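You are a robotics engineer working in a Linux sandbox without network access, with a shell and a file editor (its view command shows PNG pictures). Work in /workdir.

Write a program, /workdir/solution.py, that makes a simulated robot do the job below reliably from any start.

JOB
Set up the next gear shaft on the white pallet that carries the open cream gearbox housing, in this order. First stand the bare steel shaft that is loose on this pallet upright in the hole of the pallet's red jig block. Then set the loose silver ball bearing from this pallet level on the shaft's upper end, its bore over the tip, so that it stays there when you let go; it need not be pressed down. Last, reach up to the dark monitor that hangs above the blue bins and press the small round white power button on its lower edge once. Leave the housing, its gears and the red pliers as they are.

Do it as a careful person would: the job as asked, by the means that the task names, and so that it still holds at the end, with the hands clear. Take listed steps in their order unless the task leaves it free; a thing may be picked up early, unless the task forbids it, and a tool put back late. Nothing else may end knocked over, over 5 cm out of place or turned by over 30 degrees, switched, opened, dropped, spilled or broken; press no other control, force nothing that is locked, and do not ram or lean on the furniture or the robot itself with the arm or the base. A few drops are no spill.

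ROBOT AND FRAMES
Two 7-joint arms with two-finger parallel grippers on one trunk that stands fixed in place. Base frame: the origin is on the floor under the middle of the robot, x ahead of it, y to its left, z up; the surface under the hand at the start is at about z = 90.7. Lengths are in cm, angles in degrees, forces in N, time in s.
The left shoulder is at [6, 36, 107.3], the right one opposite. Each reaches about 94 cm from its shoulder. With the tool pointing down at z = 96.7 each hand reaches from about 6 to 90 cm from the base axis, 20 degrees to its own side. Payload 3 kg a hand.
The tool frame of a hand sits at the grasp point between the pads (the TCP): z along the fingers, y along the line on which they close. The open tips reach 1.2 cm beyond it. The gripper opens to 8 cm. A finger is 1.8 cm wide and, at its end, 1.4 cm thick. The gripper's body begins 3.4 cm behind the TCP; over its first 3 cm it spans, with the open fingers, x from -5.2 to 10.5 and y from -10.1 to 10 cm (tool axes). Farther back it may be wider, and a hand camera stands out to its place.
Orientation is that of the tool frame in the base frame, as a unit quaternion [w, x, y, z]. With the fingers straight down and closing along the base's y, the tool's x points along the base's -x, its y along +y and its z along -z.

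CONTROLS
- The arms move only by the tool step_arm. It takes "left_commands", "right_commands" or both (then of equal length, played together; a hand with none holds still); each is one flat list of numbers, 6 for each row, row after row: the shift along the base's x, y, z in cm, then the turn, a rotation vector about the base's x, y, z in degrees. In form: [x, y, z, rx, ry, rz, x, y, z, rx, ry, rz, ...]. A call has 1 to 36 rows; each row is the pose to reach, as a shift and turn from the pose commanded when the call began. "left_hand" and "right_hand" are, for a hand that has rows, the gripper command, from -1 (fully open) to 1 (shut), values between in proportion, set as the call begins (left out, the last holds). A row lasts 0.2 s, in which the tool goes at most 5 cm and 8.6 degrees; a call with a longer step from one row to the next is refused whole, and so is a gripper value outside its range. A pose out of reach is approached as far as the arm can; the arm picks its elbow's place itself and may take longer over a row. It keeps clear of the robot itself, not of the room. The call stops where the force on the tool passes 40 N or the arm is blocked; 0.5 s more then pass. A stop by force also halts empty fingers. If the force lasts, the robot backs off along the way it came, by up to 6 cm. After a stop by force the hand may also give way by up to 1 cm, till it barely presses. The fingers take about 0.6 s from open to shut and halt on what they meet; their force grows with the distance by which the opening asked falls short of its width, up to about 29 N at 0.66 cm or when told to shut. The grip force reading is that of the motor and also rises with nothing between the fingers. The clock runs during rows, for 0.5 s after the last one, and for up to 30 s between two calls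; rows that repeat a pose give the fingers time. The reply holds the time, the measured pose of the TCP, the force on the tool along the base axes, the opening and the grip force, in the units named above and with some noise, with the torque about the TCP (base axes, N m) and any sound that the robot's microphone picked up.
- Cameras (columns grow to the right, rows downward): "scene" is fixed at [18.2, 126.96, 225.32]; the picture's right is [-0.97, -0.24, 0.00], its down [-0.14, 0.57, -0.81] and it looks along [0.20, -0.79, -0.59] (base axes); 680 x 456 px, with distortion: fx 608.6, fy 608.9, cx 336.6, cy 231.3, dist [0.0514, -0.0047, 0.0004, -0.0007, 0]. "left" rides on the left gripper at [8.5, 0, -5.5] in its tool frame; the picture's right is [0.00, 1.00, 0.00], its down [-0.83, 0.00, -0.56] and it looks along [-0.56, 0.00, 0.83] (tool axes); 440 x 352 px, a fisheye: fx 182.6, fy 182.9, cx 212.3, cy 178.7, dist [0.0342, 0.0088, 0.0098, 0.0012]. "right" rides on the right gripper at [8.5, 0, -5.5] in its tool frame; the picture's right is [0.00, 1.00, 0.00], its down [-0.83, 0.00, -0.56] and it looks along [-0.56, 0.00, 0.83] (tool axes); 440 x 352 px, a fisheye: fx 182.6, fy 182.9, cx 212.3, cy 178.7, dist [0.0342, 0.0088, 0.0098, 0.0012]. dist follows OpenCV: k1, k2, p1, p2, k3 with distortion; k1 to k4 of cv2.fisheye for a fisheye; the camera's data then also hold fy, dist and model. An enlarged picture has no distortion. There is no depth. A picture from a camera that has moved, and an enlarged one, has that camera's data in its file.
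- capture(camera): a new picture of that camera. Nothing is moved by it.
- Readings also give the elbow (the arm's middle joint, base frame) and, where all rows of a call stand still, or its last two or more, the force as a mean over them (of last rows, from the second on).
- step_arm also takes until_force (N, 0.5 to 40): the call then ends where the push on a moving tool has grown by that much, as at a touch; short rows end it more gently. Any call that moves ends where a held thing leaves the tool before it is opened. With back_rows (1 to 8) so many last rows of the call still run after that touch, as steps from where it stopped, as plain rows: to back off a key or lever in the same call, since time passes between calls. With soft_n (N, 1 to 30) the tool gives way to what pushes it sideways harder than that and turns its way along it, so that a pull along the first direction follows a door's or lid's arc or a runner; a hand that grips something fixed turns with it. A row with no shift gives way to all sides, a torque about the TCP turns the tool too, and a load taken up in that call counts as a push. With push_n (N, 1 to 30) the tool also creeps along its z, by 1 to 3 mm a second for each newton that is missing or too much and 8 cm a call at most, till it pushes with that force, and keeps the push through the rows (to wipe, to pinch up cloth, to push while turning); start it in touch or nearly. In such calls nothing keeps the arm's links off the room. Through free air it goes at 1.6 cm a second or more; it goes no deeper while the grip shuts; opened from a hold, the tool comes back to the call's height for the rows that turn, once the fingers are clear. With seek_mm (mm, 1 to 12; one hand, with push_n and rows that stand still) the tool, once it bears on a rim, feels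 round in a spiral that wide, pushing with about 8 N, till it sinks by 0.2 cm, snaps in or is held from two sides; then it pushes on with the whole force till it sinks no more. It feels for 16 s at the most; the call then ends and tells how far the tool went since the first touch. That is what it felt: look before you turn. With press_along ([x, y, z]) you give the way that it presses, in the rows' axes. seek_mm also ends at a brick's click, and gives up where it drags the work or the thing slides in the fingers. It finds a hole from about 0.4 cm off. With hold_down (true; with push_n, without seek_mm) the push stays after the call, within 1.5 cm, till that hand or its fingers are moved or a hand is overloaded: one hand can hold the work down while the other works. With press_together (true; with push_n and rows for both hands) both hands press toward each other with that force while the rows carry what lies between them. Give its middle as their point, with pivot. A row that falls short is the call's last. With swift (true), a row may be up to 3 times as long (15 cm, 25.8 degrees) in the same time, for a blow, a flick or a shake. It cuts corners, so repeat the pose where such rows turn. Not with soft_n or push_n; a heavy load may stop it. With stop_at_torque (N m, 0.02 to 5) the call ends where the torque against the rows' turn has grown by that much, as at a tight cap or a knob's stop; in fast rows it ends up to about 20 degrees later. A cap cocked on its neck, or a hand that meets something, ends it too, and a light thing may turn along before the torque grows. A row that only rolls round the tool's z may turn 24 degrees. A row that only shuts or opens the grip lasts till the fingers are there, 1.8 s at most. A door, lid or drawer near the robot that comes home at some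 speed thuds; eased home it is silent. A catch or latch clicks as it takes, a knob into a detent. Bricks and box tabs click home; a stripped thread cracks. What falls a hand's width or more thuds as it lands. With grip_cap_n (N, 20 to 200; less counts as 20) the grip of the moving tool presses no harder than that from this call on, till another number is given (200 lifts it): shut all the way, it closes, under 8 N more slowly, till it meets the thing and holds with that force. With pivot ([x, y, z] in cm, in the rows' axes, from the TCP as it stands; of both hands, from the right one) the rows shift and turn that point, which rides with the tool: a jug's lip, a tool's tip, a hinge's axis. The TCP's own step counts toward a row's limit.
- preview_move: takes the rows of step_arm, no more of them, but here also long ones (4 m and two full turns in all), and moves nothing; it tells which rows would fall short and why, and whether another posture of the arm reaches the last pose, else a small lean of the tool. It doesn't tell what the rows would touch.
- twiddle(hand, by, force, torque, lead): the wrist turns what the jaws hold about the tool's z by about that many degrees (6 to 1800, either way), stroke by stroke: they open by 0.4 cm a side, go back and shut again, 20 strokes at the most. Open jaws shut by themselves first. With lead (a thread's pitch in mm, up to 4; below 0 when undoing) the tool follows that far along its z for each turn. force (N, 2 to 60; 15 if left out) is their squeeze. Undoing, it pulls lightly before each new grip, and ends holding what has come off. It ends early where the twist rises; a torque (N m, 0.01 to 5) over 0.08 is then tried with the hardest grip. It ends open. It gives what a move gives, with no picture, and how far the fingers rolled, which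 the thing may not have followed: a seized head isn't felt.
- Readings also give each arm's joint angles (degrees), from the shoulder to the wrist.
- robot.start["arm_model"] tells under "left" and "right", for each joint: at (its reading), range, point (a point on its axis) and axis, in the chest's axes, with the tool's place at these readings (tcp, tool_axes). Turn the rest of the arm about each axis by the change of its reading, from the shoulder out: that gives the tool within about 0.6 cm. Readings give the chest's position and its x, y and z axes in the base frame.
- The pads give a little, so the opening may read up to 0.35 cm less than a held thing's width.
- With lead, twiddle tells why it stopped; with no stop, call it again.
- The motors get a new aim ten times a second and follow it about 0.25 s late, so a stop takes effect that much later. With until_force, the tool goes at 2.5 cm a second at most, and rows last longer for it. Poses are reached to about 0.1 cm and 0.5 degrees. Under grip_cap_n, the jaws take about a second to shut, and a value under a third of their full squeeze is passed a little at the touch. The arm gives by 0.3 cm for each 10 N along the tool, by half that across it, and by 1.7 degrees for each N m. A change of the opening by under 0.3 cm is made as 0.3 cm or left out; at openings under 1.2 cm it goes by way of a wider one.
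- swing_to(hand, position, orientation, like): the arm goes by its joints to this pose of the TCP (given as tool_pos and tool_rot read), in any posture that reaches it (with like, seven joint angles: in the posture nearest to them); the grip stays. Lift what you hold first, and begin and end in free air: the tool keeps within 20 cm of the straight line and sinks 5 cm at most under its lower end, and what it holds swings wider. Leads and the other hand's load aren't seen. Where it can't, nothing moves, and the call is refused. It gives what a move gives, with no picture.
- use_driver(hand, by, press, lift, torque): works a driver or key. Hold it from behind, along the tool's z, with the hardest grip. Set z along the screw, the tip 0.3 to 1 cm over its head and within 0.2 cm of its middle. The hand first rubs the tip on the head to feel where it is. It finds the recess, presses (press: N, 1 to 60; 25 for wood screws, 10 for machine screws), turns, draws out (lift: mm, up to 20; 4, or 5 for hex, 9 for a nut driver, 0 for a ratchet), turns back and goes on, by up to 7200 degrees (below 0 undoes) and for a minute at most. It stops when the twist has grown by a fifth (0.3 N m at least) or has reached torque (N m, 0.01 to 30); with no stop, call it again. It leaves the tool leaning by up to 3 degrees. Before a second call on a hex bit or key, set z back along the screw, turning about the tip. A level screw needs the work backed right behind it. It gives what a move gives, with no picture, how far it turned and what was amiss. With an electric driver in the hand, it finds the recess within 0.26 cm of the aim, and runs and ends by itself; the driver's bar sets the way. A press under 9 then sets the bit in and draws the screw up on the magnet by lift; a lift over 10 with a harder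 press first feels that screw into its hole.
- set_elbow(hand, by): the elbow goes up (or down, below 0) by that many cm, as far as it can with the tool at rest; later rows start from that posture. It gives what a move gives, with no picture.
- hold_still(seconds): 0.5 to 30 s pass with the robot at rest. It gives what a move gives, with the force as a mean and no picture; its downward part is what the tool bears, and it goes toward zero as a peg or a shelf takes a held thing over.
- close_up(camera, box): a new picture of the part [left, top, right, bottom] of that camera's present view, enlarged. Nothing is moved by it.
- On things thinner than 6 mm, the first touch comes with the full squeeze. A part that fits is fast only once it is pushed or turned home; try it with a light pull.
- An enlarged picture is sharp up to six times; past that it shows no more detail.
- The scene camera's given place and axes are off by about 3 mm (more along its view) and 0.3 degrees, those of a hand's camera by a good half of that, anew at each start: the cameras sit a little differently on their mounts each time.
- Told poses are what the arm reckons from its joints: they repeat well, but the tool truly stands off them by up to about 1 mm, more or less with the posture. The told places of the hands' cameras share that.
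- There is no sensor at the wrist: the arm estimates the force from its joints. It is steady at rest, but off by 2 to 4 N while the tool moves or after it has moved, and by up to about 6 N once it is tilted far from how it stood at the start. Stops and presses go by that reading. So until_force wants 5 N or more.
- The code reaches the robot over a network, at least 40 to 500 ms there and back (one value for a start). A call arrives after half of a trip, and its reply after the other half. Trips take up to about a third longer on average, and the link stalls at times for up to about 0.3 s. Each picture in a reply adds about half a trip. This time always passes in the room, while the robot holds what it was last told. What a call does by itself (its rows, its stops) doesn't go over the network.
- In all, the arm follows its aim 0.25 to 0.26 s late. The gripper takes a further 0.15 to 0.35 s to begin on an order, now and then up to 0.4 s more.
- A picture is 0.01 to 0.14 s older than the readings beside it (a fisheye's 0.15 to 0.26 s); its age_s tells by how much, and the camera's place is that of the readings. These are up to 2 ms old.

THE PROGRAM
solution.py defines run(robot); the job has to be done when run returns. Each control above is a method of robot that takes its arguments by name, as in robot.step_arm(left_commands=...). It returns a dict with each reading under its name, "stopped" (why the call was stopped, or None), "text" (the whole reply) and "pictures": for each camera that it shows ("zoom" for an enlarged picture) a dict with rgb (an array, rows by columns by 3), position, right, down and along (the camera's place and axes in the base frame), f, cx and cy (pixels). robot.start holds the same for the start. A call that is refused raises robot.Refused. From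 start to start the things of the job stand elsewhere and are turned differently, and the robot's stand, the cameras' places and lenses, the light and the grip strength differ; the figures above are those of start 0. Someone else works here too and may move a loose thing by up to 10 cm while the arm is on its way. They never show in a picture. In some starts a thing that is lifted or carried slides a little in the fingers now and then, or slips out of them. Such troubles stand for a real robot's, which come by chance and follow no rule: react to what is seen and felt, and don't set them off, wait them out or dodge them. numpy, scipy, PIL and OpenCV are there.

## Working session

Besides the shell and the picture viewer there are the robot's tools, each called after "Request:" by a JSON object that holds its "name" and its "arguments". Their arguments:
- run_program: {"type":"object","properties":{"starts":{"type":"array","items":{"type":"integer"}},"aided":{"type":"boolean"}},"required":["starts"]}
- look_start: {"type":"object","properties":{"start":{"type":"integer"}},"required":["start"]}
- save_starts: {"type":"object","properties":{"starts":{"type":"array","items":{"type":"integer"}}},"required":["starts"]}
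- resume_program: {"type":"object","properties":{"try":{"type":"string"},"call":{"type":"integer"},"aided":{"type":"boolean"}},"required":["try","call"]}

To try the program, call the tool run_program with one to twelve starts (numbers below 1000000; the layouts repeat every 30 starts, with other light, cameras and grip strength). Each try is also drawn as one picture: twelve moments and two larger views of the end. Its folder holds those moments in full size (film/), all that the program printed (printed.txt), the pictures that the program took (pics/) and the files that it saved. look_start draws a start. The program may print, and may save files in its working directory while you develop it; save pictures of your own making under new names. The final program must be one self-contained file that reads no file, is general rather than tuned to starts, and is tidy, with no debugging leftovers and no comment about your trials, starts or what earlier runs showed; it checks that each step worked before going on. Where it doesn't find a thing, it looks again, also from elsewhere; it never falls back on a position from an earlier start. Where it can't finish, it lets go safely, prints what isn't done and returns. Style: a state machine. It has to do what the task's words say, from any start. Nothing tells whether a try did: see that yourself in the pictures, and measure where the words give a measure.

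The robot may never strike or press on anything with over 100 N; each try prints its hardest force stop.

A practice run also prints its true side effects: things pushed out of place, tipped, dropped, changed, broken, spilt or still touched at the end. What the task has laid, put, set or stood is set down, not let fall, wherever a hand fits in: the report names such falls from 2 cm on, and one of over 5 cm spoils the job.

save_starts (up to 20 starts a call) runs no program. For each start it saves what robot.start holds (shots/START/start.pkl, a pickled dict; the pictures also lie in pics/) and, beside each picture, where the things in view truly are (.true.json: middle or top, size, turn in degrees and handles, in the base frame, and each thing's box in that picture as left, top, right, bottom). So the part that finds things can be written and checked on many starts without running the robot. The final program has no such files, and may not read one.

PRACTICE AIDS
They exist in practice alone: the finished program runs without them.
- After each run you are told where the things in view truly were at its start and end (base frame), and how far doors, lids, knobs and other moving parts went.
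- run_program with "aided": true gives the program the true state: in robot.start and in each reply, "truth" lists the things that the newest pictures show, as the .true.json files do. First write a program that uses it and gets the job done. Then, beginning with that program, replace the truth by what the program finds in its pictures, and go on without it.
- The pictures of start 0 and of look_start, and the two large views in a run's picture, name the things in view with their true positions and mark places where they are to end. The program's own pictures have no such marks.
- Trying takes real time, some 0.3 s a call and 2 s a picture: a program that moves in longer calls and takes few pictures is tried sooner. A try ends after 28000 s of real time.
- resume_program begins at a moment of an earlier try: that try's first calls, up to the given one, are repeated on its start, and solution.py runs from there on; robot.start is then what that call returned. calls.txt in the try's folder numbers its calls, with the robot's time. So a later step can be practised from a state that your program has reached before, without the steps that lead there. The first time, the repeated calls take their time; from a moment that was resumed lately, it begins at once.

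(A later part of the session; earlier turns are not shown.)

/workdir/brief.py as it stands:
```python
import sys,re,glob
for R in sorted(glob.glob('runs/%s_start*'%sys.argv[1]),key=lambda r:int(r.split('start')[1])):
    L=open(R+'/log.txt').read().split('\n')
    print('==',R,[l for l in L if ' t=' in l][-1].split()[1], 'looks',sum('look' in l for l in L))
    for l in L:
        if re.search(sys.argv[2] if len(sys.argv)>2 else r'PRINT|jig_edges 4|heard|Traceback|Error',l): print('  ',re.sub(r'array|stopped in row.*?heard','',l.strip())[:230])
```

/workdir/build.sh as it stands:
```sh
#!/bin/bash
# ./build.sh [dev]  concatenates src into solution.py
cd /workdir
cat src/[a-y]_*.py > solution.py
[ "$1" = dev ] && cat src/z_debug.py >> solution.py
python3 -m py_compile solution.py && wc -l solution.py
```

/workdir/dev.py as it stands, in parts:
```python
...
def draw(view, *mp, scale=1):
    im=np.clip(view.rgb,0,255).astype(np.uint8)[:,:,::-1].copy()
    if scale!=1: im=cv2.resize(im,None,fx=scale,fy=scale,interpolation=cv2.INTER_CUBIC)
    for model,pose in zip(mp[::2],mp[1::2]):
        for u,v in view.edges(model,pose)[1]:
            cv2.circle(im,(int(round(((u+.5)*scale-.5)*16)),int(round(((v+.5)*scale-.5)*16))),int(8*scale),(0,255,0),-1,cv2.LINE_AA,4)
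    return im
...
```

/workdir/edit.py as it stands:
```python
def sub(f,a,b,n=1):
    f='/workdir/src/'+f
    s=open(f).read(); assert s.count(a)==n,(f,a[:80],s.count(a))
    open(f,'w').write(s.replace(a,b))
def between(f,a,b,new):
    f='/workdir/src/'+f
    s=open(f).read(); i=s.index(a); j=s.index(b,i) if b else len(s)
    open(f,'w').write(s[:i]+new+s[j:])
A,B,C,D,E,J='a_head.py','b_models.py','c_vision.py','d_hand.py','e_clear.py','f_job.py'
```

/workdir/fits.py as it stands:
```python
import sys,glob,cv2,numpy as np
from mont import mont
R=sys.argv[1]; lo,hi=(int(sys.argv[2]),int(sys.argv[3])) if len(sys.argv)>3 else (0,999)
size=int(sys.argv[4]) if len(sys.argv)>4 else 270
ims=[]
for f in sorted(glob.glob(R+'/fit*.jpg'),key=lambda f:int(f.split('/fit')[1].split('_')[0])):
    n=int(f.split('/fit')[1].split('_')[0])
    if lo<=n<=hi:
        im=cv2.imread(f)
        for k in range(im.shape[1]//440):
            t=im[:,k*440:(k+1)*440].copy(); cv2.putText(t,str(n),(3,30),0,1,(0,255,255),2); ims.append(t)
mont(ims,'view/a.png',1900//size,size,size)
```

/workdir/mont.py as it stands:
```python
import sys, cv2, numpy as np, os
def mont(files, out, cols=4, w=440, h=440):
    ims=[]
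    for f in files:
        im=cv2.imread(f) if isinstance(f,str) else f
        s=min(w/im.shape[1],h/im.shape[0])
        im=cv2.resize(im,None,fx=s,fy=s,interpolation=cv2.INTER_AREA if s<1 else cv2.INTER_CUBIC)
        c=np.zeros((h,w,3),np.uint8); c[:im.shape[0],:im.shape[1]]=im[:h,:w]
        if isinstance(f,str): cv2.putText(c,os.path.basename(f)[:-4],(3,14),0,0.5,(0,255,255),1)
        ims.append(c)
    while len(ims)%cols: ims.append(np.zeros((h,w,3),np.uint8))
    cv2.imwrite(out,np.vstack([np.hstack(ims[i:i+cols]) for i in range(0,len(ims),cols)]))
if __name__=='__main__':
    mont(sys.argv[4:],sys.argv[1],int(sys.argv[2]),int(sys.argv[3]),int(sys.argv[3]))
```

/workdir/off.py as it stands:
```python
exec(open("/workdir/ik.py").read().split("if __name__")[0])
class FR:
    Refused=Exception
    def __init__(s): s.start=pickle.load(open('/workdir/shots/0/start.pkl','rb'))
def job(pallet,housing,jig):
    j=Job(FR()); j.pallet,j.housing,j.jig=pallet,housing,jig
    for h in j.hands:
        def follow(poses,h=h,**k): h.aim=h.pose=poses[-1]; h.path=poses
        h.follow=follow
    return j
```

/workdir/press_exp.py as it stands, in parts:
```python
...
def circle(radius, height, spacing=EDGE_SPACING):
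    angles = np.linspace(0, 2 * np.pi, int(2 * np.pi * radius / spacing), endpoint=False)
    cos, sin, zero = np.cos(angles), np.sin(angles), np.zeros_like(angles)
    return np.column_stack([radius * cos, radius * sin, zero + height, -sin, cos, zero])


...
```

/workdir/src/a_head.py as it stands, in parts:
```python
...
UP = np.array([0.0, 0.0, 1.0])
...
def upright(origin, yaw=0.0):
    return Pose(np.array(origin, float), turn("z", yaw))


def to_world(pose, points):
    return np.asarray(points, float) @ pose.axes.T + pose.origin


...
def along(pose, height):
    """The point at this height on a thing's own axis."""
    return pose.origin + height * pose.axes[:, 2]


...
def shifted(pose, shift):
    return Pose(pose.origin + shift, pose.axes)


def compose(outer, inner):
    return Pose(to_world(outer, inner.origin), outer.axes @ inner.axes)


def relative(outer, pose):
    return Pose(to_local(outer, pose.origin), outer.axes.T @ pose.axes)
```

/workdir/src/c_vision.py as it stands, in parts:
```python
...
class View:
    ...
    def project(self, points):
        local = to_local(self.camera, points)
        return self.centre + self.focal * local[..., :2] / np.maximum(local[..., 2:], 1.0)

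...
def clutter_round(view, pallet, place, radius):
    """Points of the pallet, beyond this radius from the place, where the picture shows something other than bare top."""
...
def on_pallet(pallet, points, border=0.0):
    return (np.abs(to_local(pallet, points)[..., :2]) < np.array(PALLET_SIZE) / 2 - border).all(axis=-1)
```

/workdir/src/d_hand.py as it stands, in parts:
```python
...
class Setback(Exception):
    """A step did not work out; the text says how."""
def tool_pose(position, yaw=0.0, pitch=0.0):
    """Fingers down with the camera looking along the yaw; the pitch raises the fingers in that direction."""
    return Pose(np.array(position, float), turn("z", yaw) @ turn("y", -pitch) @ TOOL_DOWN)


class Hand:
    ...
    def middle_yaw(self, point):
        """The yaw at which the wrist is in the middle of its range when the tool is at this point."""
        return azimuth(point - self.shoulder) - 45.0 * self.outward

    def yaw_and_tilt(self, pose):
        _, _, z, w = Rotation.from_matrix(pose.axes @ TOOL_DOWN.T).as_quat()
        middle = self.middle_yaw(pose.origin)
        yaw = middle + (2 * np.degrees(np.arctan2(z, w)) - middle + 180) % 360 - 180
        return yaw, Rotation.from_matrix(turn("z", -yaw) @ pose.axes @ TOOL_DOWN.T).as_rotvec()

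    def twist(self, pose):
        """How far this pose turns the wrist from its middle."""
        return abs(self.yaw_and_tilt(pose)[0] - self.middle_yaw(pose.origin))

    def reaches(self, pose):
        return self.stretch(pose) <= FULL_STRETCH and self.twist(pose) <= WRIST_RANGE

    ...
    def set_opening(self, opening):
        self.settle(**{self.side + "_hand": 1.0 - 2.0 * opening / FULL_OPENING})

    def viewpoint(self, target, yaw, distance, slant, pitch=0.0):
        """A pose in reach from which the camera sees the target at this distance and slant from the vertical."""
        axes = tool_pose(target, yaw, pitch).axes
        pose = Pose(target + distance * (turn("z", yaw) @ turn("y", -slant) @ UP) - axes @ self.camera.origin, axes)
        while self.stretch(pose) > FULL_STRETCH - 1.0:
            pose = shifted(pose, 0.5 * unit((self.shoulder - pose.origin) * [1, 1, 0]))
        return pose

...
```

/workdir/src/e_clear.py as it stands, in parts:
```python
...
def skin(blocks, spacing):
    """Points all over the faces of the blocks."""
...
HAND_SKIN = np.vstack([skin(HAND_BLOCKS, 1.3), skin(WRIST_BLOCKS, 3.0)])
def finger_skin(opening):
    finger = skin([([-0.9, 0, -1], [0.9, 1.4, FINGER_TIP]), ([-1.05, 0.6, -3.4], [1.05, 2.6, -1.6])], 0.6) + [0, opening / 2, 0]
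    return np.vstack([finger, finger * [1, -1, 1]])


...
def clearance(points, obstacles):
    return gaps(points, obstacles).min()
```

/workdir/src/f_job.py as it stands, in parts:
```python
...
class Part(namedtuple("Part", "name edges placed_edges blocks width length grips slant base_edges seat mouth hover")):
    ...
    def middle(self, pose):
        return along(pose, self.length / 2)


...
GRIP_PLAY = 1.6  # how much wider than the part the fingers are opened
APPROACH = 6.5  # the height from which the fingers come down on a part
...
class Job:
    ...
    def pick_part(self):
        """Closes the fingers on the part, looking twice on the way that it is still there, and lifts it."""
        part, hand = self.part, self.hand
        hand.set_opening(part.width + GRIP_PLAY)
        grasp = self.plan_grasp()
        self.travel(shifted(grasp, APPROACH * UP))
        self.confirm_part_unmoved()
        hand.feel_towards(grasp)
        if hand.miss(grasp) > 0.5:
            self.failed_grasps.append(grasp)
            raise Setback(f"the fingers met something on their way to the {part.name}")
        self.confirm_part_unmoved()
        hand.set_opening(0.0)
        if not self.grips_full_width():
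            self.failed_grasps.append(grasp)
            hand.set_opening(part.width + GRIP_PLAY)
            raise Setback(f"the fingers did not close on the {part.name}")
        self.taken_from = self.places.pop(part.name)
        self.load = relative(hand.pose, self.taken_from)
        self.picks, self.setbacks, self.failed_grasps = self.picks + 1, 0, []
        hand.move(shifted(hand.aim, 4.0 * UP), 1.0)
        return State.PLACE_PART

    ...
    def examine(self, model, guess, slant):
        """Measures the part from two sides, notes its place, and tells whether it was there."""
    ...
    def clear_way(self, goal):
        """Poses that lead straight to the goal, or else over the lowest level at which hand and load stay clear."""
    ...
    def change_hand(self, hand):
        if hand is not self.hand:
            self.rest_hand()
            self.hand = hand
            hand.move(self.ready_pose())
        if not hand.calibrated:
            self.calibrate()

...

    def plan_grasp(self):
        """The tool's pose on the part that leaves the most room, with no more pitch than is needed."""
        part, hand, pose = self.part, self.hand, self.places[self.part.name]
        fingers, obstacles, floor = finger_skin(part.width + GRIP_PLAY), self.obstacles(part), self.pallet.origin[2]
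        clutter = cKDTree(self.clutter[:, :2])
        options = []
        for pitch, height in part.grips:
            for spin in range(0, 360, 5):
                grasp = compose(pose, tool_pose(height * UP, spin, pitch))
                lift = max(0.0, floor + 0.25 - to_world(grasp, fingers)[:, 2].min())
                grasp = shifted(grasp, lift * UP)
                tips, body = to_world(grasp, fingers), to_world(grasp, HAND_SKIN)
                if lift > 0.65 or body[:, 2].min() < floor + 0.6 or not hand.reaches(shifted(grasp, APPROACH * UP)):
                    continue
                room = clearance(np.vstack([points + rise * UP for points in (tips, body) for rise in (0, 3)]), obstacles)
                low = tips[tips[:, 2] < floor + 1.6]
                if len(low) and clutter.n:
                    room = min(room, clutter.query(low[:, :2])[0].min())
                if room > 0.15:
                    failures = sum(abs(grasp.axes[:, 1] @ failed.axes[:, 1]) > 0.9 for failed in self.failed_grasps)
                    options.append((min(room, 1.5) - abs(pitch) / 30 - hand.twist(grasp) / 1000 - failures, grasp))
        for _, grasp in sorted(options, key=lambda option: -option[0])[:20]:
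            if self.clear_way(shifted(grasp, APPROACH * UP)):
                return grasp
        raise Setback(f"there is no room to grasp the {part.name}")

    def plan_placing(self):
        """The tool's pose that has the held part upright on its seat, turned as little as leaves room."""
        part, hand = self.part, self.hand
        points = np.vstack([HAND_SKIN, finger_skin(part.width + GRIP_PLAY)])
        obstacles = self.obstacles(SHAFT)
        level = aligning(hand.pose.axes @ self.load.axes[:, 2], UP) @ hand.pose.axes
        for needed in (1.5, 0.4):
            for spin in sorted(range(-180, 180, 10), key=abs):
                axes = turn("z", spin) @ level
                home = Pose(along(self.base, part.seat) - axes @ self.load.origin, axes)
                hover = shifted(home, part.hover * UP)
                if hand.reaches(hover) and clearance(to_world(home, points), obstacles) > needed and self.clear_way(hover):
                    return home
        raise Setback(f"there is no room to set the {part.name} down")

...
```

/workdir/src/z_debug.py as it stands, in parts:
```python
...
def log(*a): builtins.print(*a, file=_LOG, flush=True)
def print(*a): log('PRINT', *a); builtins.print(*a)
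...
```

```bash
cd /workdir && for s in 24 25 26 27; do echo == $s; grep -E "DROP|PRINT|TRUTH ball|STATE (check|place)_part bearing|changed by as much|< measure_load.*1\.[0-9]+\]\), array" runs/024_start$s/log.txt | sed -E 's/elbow.*q \[[^]]*\]//; s/array//g; s/ +/ /g' | cut -c1-110 | tail -n +5 | grep -v "measure_load"; done
```

```text
== 24
 73 t=167.9 r [ 56.91 -0.73 100.73] yaw 69 tilt 0.6 open 2.89 F [1.0, -2.0, -3.1] stopped in row 16 (right han
STATE place_part bearing
 TRUTH ball bearing [57.8, 13.9, 96.7] 0
DROP bearing 0.08047513699902586 [ 57.71 12.74 108.78]
PRINT Setback: dropped on purpose.
 TRUTH ball bearing [57.8, 12.7, 92.7] 0
 TRUTH ball bearing [60.8, 8.0, 92.7] 0
PRINT Setback: the bearing is no longer where it was seen.
STATE place_part bearing
 TRUTH ball bearing [60.8, 8.0, 96.7] 0
DROP bearing 0.9865841851283745 [ 57.04 -0.65 108.78]
PRINT Setback: dropped on purpose.
STATE check_part bearing
 TRUTH ball bearing [57.0, -0.7, 103.4] 0
== 25
 53 t=105.1 r [ 54.27 -2.79 100.72] yaw 73 tilt 0.2 open 2.88 F [0.5, -1.6, -1.6] stopped in row 17 (right han
STATE place_part bearing
 TRUTH ball bearing [52.6, 13.2, 96.7] 0
DROP bearing 0.8878710274501762 [ 54.19 -0.97 108.67]
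PRINT Setback: dropped on purpose.
STATE check_part bearing
 TRUTH ball bearing [53.9, 4.4, 92.7] 180
PRINT Setback: the bearing is not on its seat.
PRINT Setback: there is no room to grasp the bearing.
PRINT Setback: there is no room to grasp the bearing.
PRINT Setback: there is no room to grasp the bearing.
PRINT Setback: there is no room to grasp the bearing.
PRINT Setback: there is no room to grasp the bearing.
PRINT Setback: there is no room to grasp the bearing.
PRINT Not done: set the bearing on the shaft
PRINT Not done: press the monitor's power button
== 26
 53 t=115.2 r [ 57.18 -1.25 100.69] yaw 57 tilt 0.5 open 2.86 F [0.0, 0.0, -2.0] stopped in row 16 (right hand
STATE place_part bearing
 TRUTH ball bearing [61.4, 9.8, 96.7] 0
DROP bearing 0.7843304804585879 [ 58.06 1.07 108.65]
PRINT Setback: dropped on purpose.
STATE check_part bearing
 TRUTH ball bearing [61.6, 7.5, 92.7] 0
PRINT Setback: the bearing is not on its seat.
STATE place_part bearing
 TRUTH ball bearing [61.6, 7.6, 96.7] 0
DROP bearing 0.7871731269706005 [ 58.06 0.6 108.56]
PRINT Setback: dropped on purpose.
STATE check_part bearing
 TRUTH ball bearing [60.5, 12.8, 92.7] 0
PRINT Setback: the bearing is not on its seat.
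PRINT Setback: the right hand fell short: stopped in row 5 (right hand): the held thing left the tool; the com
 TRUTH ball bearing [60.6, 12.7, 92.7] 0
STATE place_part bearing
 TRUTH ball bearing [60.5, 12.8, 96.7] 0
 TRUTH ball bearing [57.1, -1.2, 107.9] 1
 136 t=298.6 r [ 57.13 -1.26 104.06] yaw 59 tilt 0.6 open 4.62 F [-0.1, 0.1, 1.6] stopped in row 8 (right hand
 TRUTH ball bearing [57.1, -1.2, 103.4] 0
STATE check_part bearing
== 27
PRINT Setback: the shaft has slid to the finger tips.
 TRUTH ball bearing [58.8, 9.3, 92.7] 0
PRINT Setback: the right hand fell short: stopped in row 4 (right hand): the held thing left the tool; the com
 72 t=159.7 r [ 61.54 -3.34 100.81] yaw 150 tilt 0.3 open 2.85 F [-0.9, -0.4, -1.1] stopped in row 16 (right h
 TRUTH ball bearing [55.6, 13.0, 92.7] 0
PRINT Setback: the bearing is no longer where it was seen.
STATE place_part bearing
 TRUTH ball bearing [55.7, 13.0, 96.7] 0
DROP bearing 0.4921731354839105 [ 58.62 4.86 108.79]
PRINT Setback: dropped on purpose.
 TRUTH ball bearing [58.6, 5.0, 92.7] 0
STATE place_part bearing
 TRUTH ball bearing [58.7, 4.9, 96.6] 0
DROP bearing 0.13494089076832028 [ 59.08 3.77 108.83]
PRINT Setback: dropped on purpose.
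 TRUTH ball bearing [59.1, 3.8, 92.7] 0
STATE place_part bearing
 TRUTH ball bearing [59.2, 3.8, 96.7] 0
 TRUTH ball bearing [61.6, -3.4, 108.0] 1
 143 t=304.5 r [ 61.53 -3.4 104.2 ] yaw 80 tilt 0.3 open 4.65 F [1.0, 0.0, 1.4] stopped in row 8 (right hand):
 TRUTH ball bearing [61.5, -3.3, 103.4] 0
STATE check_part bearing
 TRUTH ball bearing [61.6, -3.3, 103.4] 0
```

```bash
cd /workdir; grep -n "fit[0-9]* bearing\|fit[0-9]* filled\|fit0[12] " runs/024_start25/log.txt | sed -E 's/array//g; s/ +/ /g' | cut -c1-150 | sed -n '1,2p;8,14p'; python3 fits.py runs/024_start25 35 36 500; grep -B8 -m1 "no room" runs/024_start25/log.txt | cut -c1-100
```

```text
11: fit01 housing_edges 1 (([34.17, -4.07, 99.82]), 'lean 2.1') support 0.82 
12: fit02 pallet_edges 1 (([42.04, -0.82, 92.16]), 'lean 0.4') support 0.98 
174: fit41 bearing_edges 2 (([ 53.29, -2.94, 102.13]), 'lean 0.0') support 0.25 [0.24, 0.27] 
175: fit42 bearing_edges 2 (([ 54.27, -3.31, 102.4 ]), 'lean 25.3') support 0.29 [0.3, 0.28] 
180: fit43 filled_jig_edges 1 (([54.37, -2.84, 95.7 ]), 'lean 0.0') support 0.96 
181: fit44 bearing_edges 1 (([54.05, 4.52, 91.87]), 'lean 0.1') support 0.55 
186: fit45 bearing_edges 2 (([53.87, 4.43, 91.89]), 'lean 0.1') support 0.77 [0.74, 0.8] 
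187: fit46 bearing_edges 2 (([53.85, 4.52, 91.87]), 'lean 3.7') support 0.77 [0.76, 0.78] 
197: fit47 filled_jig_edges 1 (([54.35, -2.83, 95.7 ]), 'lean 0.0') support 0.97 
    86 look
    87 t=169.8 r [ 50.01   4.89 108.55] yaw 175 tilt 0.4 open 0.0 F [-1.1, 1.0, 1.5] elbow [ 17 -29 
    88 look
      fit45 bearing_edges 2 (array([53.87,  4.43, 91.89]), 'lean 0.1') support 0.77 [0.74, 0.8] 
      fit46 bearing_edges 2 (array([53.85,  4.52, 91.87]), 'lean 3.7') support 0.77 [0.76, 0.78] 
STATE pick_part bearing
    89 t=173.1 r [ 50.01   4.9  108.55] yaw 175 tilt 0.5 open 6.28 F [-0.7, 1.6, 1.3] elbow [ 17 -29
  > plan_grasp bearing
PRINT Setback: there is no room to grasp the bearing.
```

View /workdir/view/a.png

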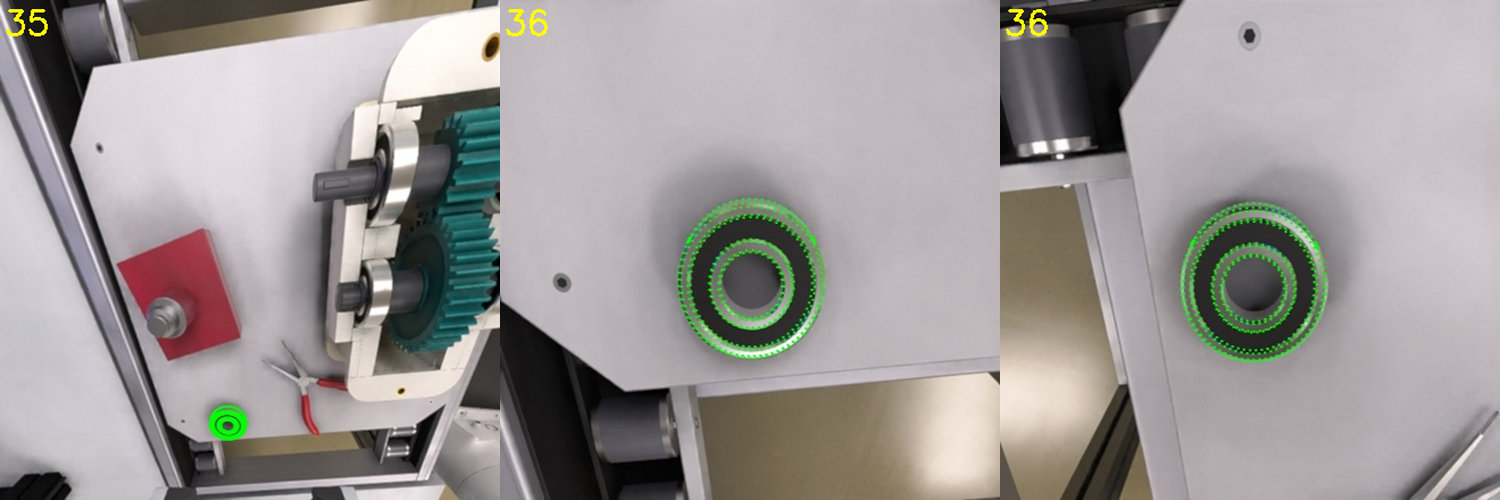

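```bash
cd /workdir && ls runs/024_start25/pics | grep -E "08[4-9].*png"; grep -m1 "jig_edges 4" runs/024_start25/log.txt | cut -c1-220; cat > /tmp/t.py <<'EOF'
exec(open('/workdir/off.py').read())
R='runs/024_start25/'
L=open(R+'log.txt').read()
m=re.search(r'jig_edges 4.*\(array\(\[([^]]*)\]\), array\(\[([^]]*)\]\)\)',L); mount=np.r_[eval(m[1]),np.radians(eval(m[2]))]
j=job(upright([42.04,-0.82,92.0]),upright([34.17,-4.07,99.8],180),upright([54.35,-2.83,95.7],102))
j.steps_done=1; j.places['shaft']=shifted(j.jig,-2.9*UP); b=j.places['bearing']=upright([53.87,4.43,91.89])
views=[V(R+'pics/%03d_zoom.png'%n,mount) for n in (86,88)]
ims=[]
for v in views:
    c=clutter_round(v,j.pallet,along(b,.7),2.9); im=draw(v,bearing_edges,b)
    for u,w in v.project(c): cv2.circle(im,(int(u),int(w)),1,(255,0,255),-1)
    ims.append(im)
cv2.imwrite('view/a.png',np.hstack(ims))
h=j.hand; h.opening=6.3; h.aim=h.pose=tool_pose([50,4.9,108.5],175)
print(h.yaw_and_tilt(j.plan_grasp()))
EOF
python3 /tmp/t.py
```

```text
084_zoom.png
088_zoom.png
      fit04 jig_edges 4 (array([54.26, -2.77, 95.7 ]), 'lean 0.1') support 0.90 [0.96, 0.92, 0.91, 0.8] (array([0.03, 0.09, 0.14]), array([-0.09,  0.  ,  0.3 ]))Traceback (most recent call last):
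  File "/tmp/t.py", line 7, in <module>
    views=[V(R+'pics/%03d_zoom.png'%n,mount) for n in (86,88)]
           ~^^^^^^^^^^^^^^^^^^^^^^^^^^^^^^^^
  File "<string>", line 6, in V
  File "/workdir/tools.py", line 4, in load
    d=json.load(open(path+'.json'))
                ~~~~^^^^^^^^^^^^^^
FileNotFoundError: [Errno 2] No such file or directory: 'runs/024_start25/pics/086_zoom.json'
```

View /workdir/view/a.png

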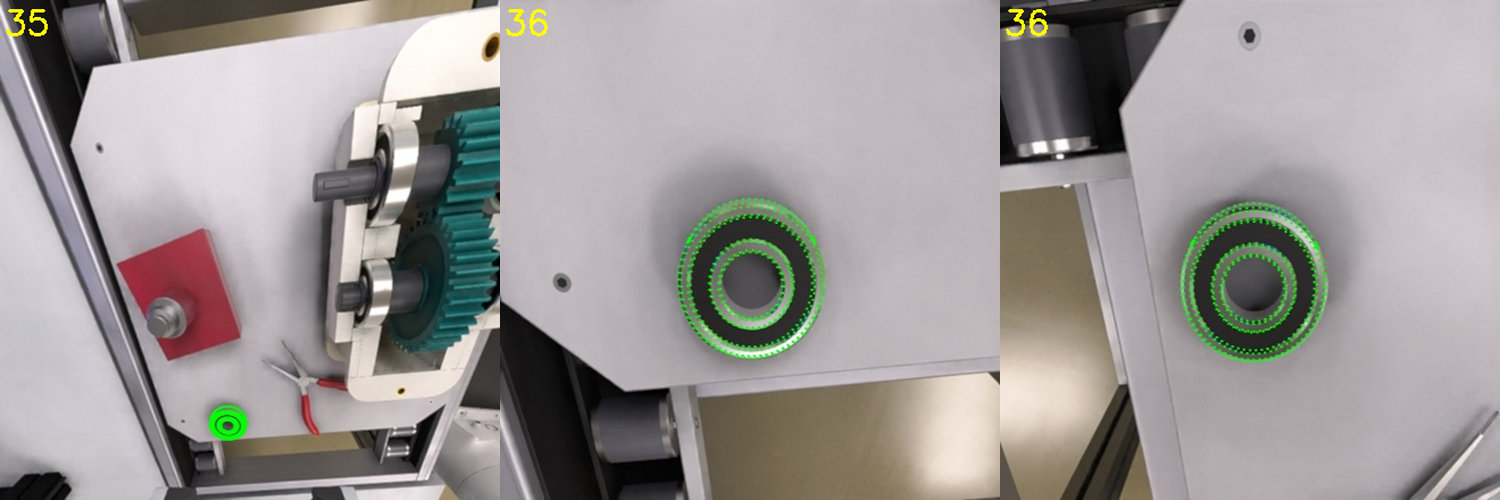

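```bash
cd /workdir && ls runs/024_start25/pics | grep png | tail -12 | tr '\n' ' '; sed -i "s/%03d_zoom.png'%n,mount) for n in (86,88)/%03d_zoom'%n,mount) for n in (88,)/" /tmp/t.py; python3 /tmp/t.py; python3 fits.py runs/024_start25 45 45 450; cp view/a.png view/b.png; python3 /tmp/t.py >/dev/null; python3 -c "
import cv2,numpy as np
a=cv2.resize(cv2.imread('view/a.png'),(450,450)); b=cv2.imread('view/b.png'); cv2.imwrite('view/a.png',np.hstack([b[:450],a]))"
```

```text
125_zoom.png 127_zoom.png 130_zoom.png 134_zoom.png 137_zoom.png 139_zoom.png 144_zoom.png 146_zoom.png 148_zoom.png 153_zoom.png 155_zoom.png 157_zoom.png Traceback (most recent call last):
  File "/tmp/t.py", line 15, in <module>
    print(h.yaw_and_tilt(j.plan_grasp()))
                         ~~~~~~~~~~~~^^
  File "<string>", line 1130, in plan_grasp
Setback: there is no room to grasp the bearing
Traceback (most recent call last):
  File "/tmp/t.py", line 15, in <module>
    print(h.yaw_and_tilt(j.plan_grasp()))
                         ~~~~~~~~~~~~^^
  File "<string>", line 1130, in plan_grasp
Setback: there is no room to grasp the bearing
```

View /workdir/view/a.png

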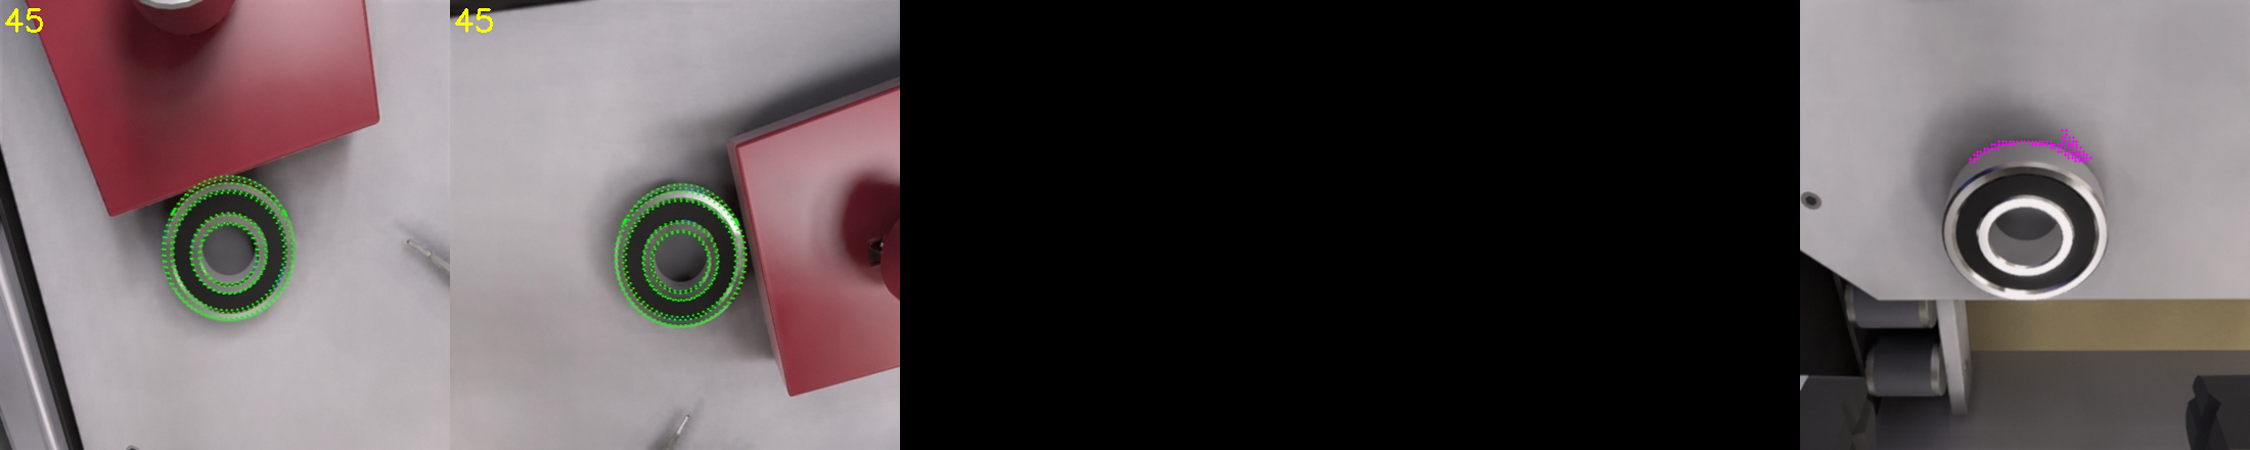

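```bash
cd /workdir && cat > /tmp/e.py <<'EOF'
exec(open('/workdir/edit.py').read())
between(J,'    def plan_grasp(self):','    def plan_placing(self):','''    def grasps(self, hand):
        """Poses of this hand on the part, first those that leave the most room with the least pitch."""
        part, pose = self.part, self.places[self.part.name]
        fingers, obstacles, floor = finger_skin(part.width + GRIP_PLAY), self.obstacles(part), self.pallet.origin[2]
        clutter = cKDTree(self.clutter[:, :2])
        options = []
        for (pitch, height), spin in itertools.product(part.grips, range(0, 360, 5)):
            grasp = compose(pose, tool_pose(height * UP, spin, pitch))
            lift = max(0.0, floor + 0.25 - to_world(grasp, fingers)[:, 2].min())
            grasp = shifted(grasp, lift * UP)
            tips, body = to_world(grasp, fingers), to_world(grasp, HAND_SKIN)
            if lift > 0.65 or body[:, 2].min() < floor + 0.6 or not hand.reaches(shifted(grasp, APPROACH * UP)):
                continue
            room = clearance(np.vstack([points + rise * UP for points in (tips, body) for rise in (0, 3)]), obstacles)
            if room < 0.15:
                continue
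            low = tips[tips[:, 2] < floor + 1.6]
            if len(low) and clutter.n:
                room = min(room, clutter.query(low[:, :2])[0].min())
            failures = sum(abs(grasp.axes[:, 1] @ failed.axes[:, 1]) > 0.9 for failed in self.failed_grasps)
            options.append((min(room, 1.5) - abs(pitch) / 30 - hand.twist(grasp) / 1000 - failures, grasp))
        return [grasp for _, grasp in sorted(options, key=lambda option: -option[0])]

    def plan_grasp(self):
        """The best grasp to which there is a clear way; the other hand takes over if only it has room."""
        part, grasps = self.part, self.grasps(self.hand)
        other = next(hand for hand in self.hands if hand is not self.hand)
        if not grasps and self.grasps(other):
            self.change_hand(other)
            if self.examine(part.edges, self.places[part.name], part.slant):
                grasps = self.grasps(other)
        for grasp in grasps[:20]:
            if self.clear_way(shifted(grasp, APPROACH * UP)):
                return grasp
        raise Setback(f"there is no room to grasp the {part.name}")

''')
sub(J,'''        part, hand = self.part, self.hand
        hand.set_opening(part.width + GRIP_PLAY)
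        grasp = self.plan_grasp()
''','''        grasp = self.plan_grasp()
        part, hand = self.part, self.hand
        hand.set_opening(part.width + GRIP_PLAY)
''')
EOF
python3 /tmp/e.py
cat > plantest2.py <<'EOF'
exec(open('/workdir/off.py').read())
import collections
rng=np.random.default_rng(int(sys.argv[3])); res=collections.Counter(); t0=time.time(); kind=sys.argv[2]
for n in range(int(sys.argv[1])):
    sh=np.array([rng.choice([0,5,10]),rng.choice([0,-5,-10]),0.])
    P=upright(np.array([42.2,4.5,92])+sh)
    j=job(P,upright(np.array([34.4,1.3,99.8])+sh,180),upright(np.array([52.2+rng.uniform(0,4),3.9+rng.uniform(-5,2),95.75])+sh,rng.uniform(0,180)))
    if kind=='b': j.steps_done=1; j.places['shaft']=shifted(j.jig,-2.9*UP)
    part=j.part
    while True:
        c=np.array([55,13.5,92.]) if kind=='b' else np.array([50,-7,92.])
        pose=upright(c+sh+[*rng.uniform(-11,11,2),0])
        if on_pallet(P,pose.origin,1.5) and clearance(to_world(pose,skin(part.blocks,.7))+0.01*UP,j.obstacles())>0.1: break
    ok=[]
    for h in j.hands:
        j.hand=h; j.load=None; j.places[part.name]=pose; h.opening=6.3; mid=part.middle(pose); h.aim=h.pose=h.viewpoint(mid,h.middle_yaw(mid),22,part.slant)
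        gs=[g for g in j.grasps(h)[:20]]
        g=next((g for g in gs if j.clear_way(shifted(g,APPROACH*UP))),None)
        if g is None: ok.append('noway' if gs else 'nograsp'); continue
        j.load=relative(g,pose); j.places.pop(part.name); h.opening=part.width; h.aim=h.pose=shifted(g,4*UP)
        try: j.plan_placing(); ok.append('ok')
        except Setback: ok.append('noplace')
    res[tuple(ok)]+=1
    if 'ok' not in ok or 'noplace' in ok or 'noway' in ok: print(ok,'shift',sh[:2],'at',(pose.origin-sh)[:2].round(1),'jig',(j.jig.origin-sh)[:2].round(1))
for k,v in res.most_common(): print(k,v)
print(time.time()-t0)
EOF
nproc; (timeout 500 python3 plantest2.py 90 b 1 > /tmp/b.txt &  timeout 500 python3 plantest2.py 90 s 1 > /tmp/s.txt; wait); cat /tmp/b.txt /tmp/s.txt
```

```text
2
['nograsp', 'nograsp'] shift [ 0. -5.] at [46.4  7. ] jig [55.6  4. ]
['nograsp', 'nograsp'] shift [ 5. -5.] at [46.6  5. ] jig [55.7  1.8]
['nograsp', 'nograsp'] shift [ 10. -10.] at [47.6  3. ] jig [55.9  3.6]
['nograsp', 'nograsp'] shift [5. 0.] at [44.   6.1] jig [53.6  2.8]
['nograsp', 'nograsp'] shift [0. 0.] at [49.4  9. ] jig [55.6  3.9]
['nograsp', 'nograsp'] shift [  0. -10.] at [44.2  9.7] jig [52.4  4.6]
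('ok', 'ok') 84
('nograsp', 'nograsp') 6
94.60332036018372
['nograsp', 'nograsp'] shift [10. -5.] at [43.2  3.1] jig [55.6  1.1]
('ok', 'ok') 89
('nograsp', 'nograsp') 1
93.23455715179443
```

```bash
cd /workdir && cat > moves.py <<'EOF'
import re,glob,numpy as np
for R in sorted(glob.glob('runs/*/log.txt')):
    L=open(R).read().split('\n'); last={}; pal=None; jig=None; held=False
    for i,l in enumerate(L):
        m=re.search(r'pallet_edges 1 \(array\(\[([^]]*)\]',l)
        if m: pal=np.array(eval(m[1]))[:2]-[42.2,4.5]
        m=re.search(r'jig_edges 4 \(array\(\[([^]]*)\]',l)
        if m: jig=np.array(eval(m[1]))[:2]
        m=re.search(r'TRUTH (ball bearing|steel shaft) (\[[^]]*\])',l)
        if 'DROP' in l or 'left the tool' in l: last={}
        if m:
            p=np.array(eval(m[2])); q=last.get(m[1]); last[m[1]]=p
            if q is not None and abs(p[2]-q[2])<0.2 and np.linalg.norm(p-q)>1.5 and p[2]<98: print(R[5:-8],m[1],(q[:2]-pal).round(1),'->',(p[:2]-pal).round(1),'d %.1f'%np.linalg.norm(p-q),'jig',(jig-pal).round(1),'%.1f'%np.linalg.norm(jig-p[:2]))
EOF
python3 moves.py
```

```text
021_start34 ball bearing [58.8 15.2] -> [51.8 13.4] d 7.1 jig [52.3  4.1] 9.3
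021_start39 ball bearing [53.1 12.9] -> [48.9 17.2] d 6.0 jig [54.9  2.2] 16.2
022_start17 ball bearing [55.2 18. ] -> [50.2 16.4] d 5.2 jig [55.6  5.9] 11.8
022_start48 ball bearing [53.3 11.9] -> [48.1 17.7] d 7.8 jig [52.2  4. ] 14.3
024_start24 ball bearing [52.7 13. ] -> [55.7  8.3] d 5.6 jig [51.9 -0.4] 9.5
```

```bash
cd /workdir; for r in 022 023 024; do python3 brief.py $r heard | grep -o "heard: [a-z, ]*" | sort | uniq -c | tr '\n' ';'; done; echo; cat press_tail.py pstat.py; ls runs | sed 's/_start.*//' | uniq -c | tr '\n' ' '; for r in runs/014* runs/015*; do echo $r; ls $r | grep -v jpg | tr '\n' ' '; done
```

```text
      7 heard: click;      1 heard: click;      2 heard: thud, thud;      1 heard: thud, thud, thud, thud;      3 heard: click;      3 heard: thud;

def run(robot):
    global DRAW
    DRAW=False
    job=Job(_R(robot)); job.survey(); job.steps_done=2; job.find_button(); hand=job.hand
    log('BUTTON',job.button.origin,job.button.axes[:,2],hand.side)
    job.check_screen(); log('DARK',job.dark_glow); state=False; b0=job.button; rng=np.random.default_rng(int(job.dark_glow*10000))
    O=dict(A=(16,66,50,1),B=(16,66,62,1),C=(22,60,55,1),D=(16,66,27,1),E=(30,81,30,-1))
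    for name,(yaw,pitch,roll,side) in O.items():
        axes=tool_pose(b0.origin,azimuth(-b0.axes[:,2])+yaw,pitch).axes@turn('z',roll)
        def P(gap,off=(0,0,0)): return Pose(to_world(b0,np.add(off,[0,0,gap]))-axes@[-0.85,5.35*side,1.2],axes)
        hand.move(P(8)); hand.move(P(2.5),1.5)
        for rep in range(6):
            for m in ('uf15','uf06','fix30'):
                clicks=[]
                for k in range(4):
                    off=rng.normal(0,0.07,3)*[1,1,0.5]
                    hand.step([P(0.5,off)]*3)
                    if m=='fix30': hand.step([P(g,off) for g in (0.5,0.2,-0.1,-0.4,-0.4,1.1,2.5,2.5)])
                    else: hand.step([P(g,off) for g in [*np.arange(0.5,-0.9,-int(m[2:])/100),0.6,2.1]],until_force=TOUCH,back_rows=2)
                    clicks.append(hand.said.count('click'))
                hand.step([P(5)]*3)
                g=screen_glow(hand.look(to_world(b0,[0,5,0]),9),b0); new=g>1.0
                log('PRESS',name,m,''.join(map(str,clicks)),int(new!=state),'%.2f'%g); state=new
                hand.step([P(1.5)]*2)
        hand.move(P(8))
    job.park()
import sys,glob,collections,numpy as np
D=collections.defaultdict(list); G=[]
for f in sorted(glob.glob('runs/%s_start*/log.txt'%sys.argv[1])):
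    for l in open(f):
        if l.startswith(('DARK','BUTTON')): print(l.strip(),end=' | ')
        if l.startswith('PRESS'):
            _,o,m,c,flip,g=l.split(); D[o,m].append((c,int(flip))); G.append(float(g))
    print()
G=np.array(G); print('glow dark',G[G<1].min(),G[G<1].max(),'lit',G[G>1].min(),G[G>1].max())
for k,v in D.items():
    c=''.join(c for c,_ in v); n=len(v[0][0])
    print(k,'presses',len(c),'clicks!=1:',dict(collections.Counter(x for x in c if x!='1')),'bad groups',sum(f!=n%2 for _,f in v),'/',len(v),'silent bad',sum(f!=n%2 and set(c)=={'1'} for c,f in v))
      1 003       1 004       1 005      12 006       1 007       2 008       1 009       3 010       1 011       8 012       1 013       1 014       1 015       1 016       1 017       4 018       3 019       5 020      12 021       8 022       4 023       4 024 runs/014_start10
calls.txt film film.png log.txt pics printed.txt solution.py runs/015_start10
calls.txt film film.png log.txt pics printed.txt solution.py 
```

```bash
cd /workdir; ./build.sh dev
```

```text
1277 solution.py
```

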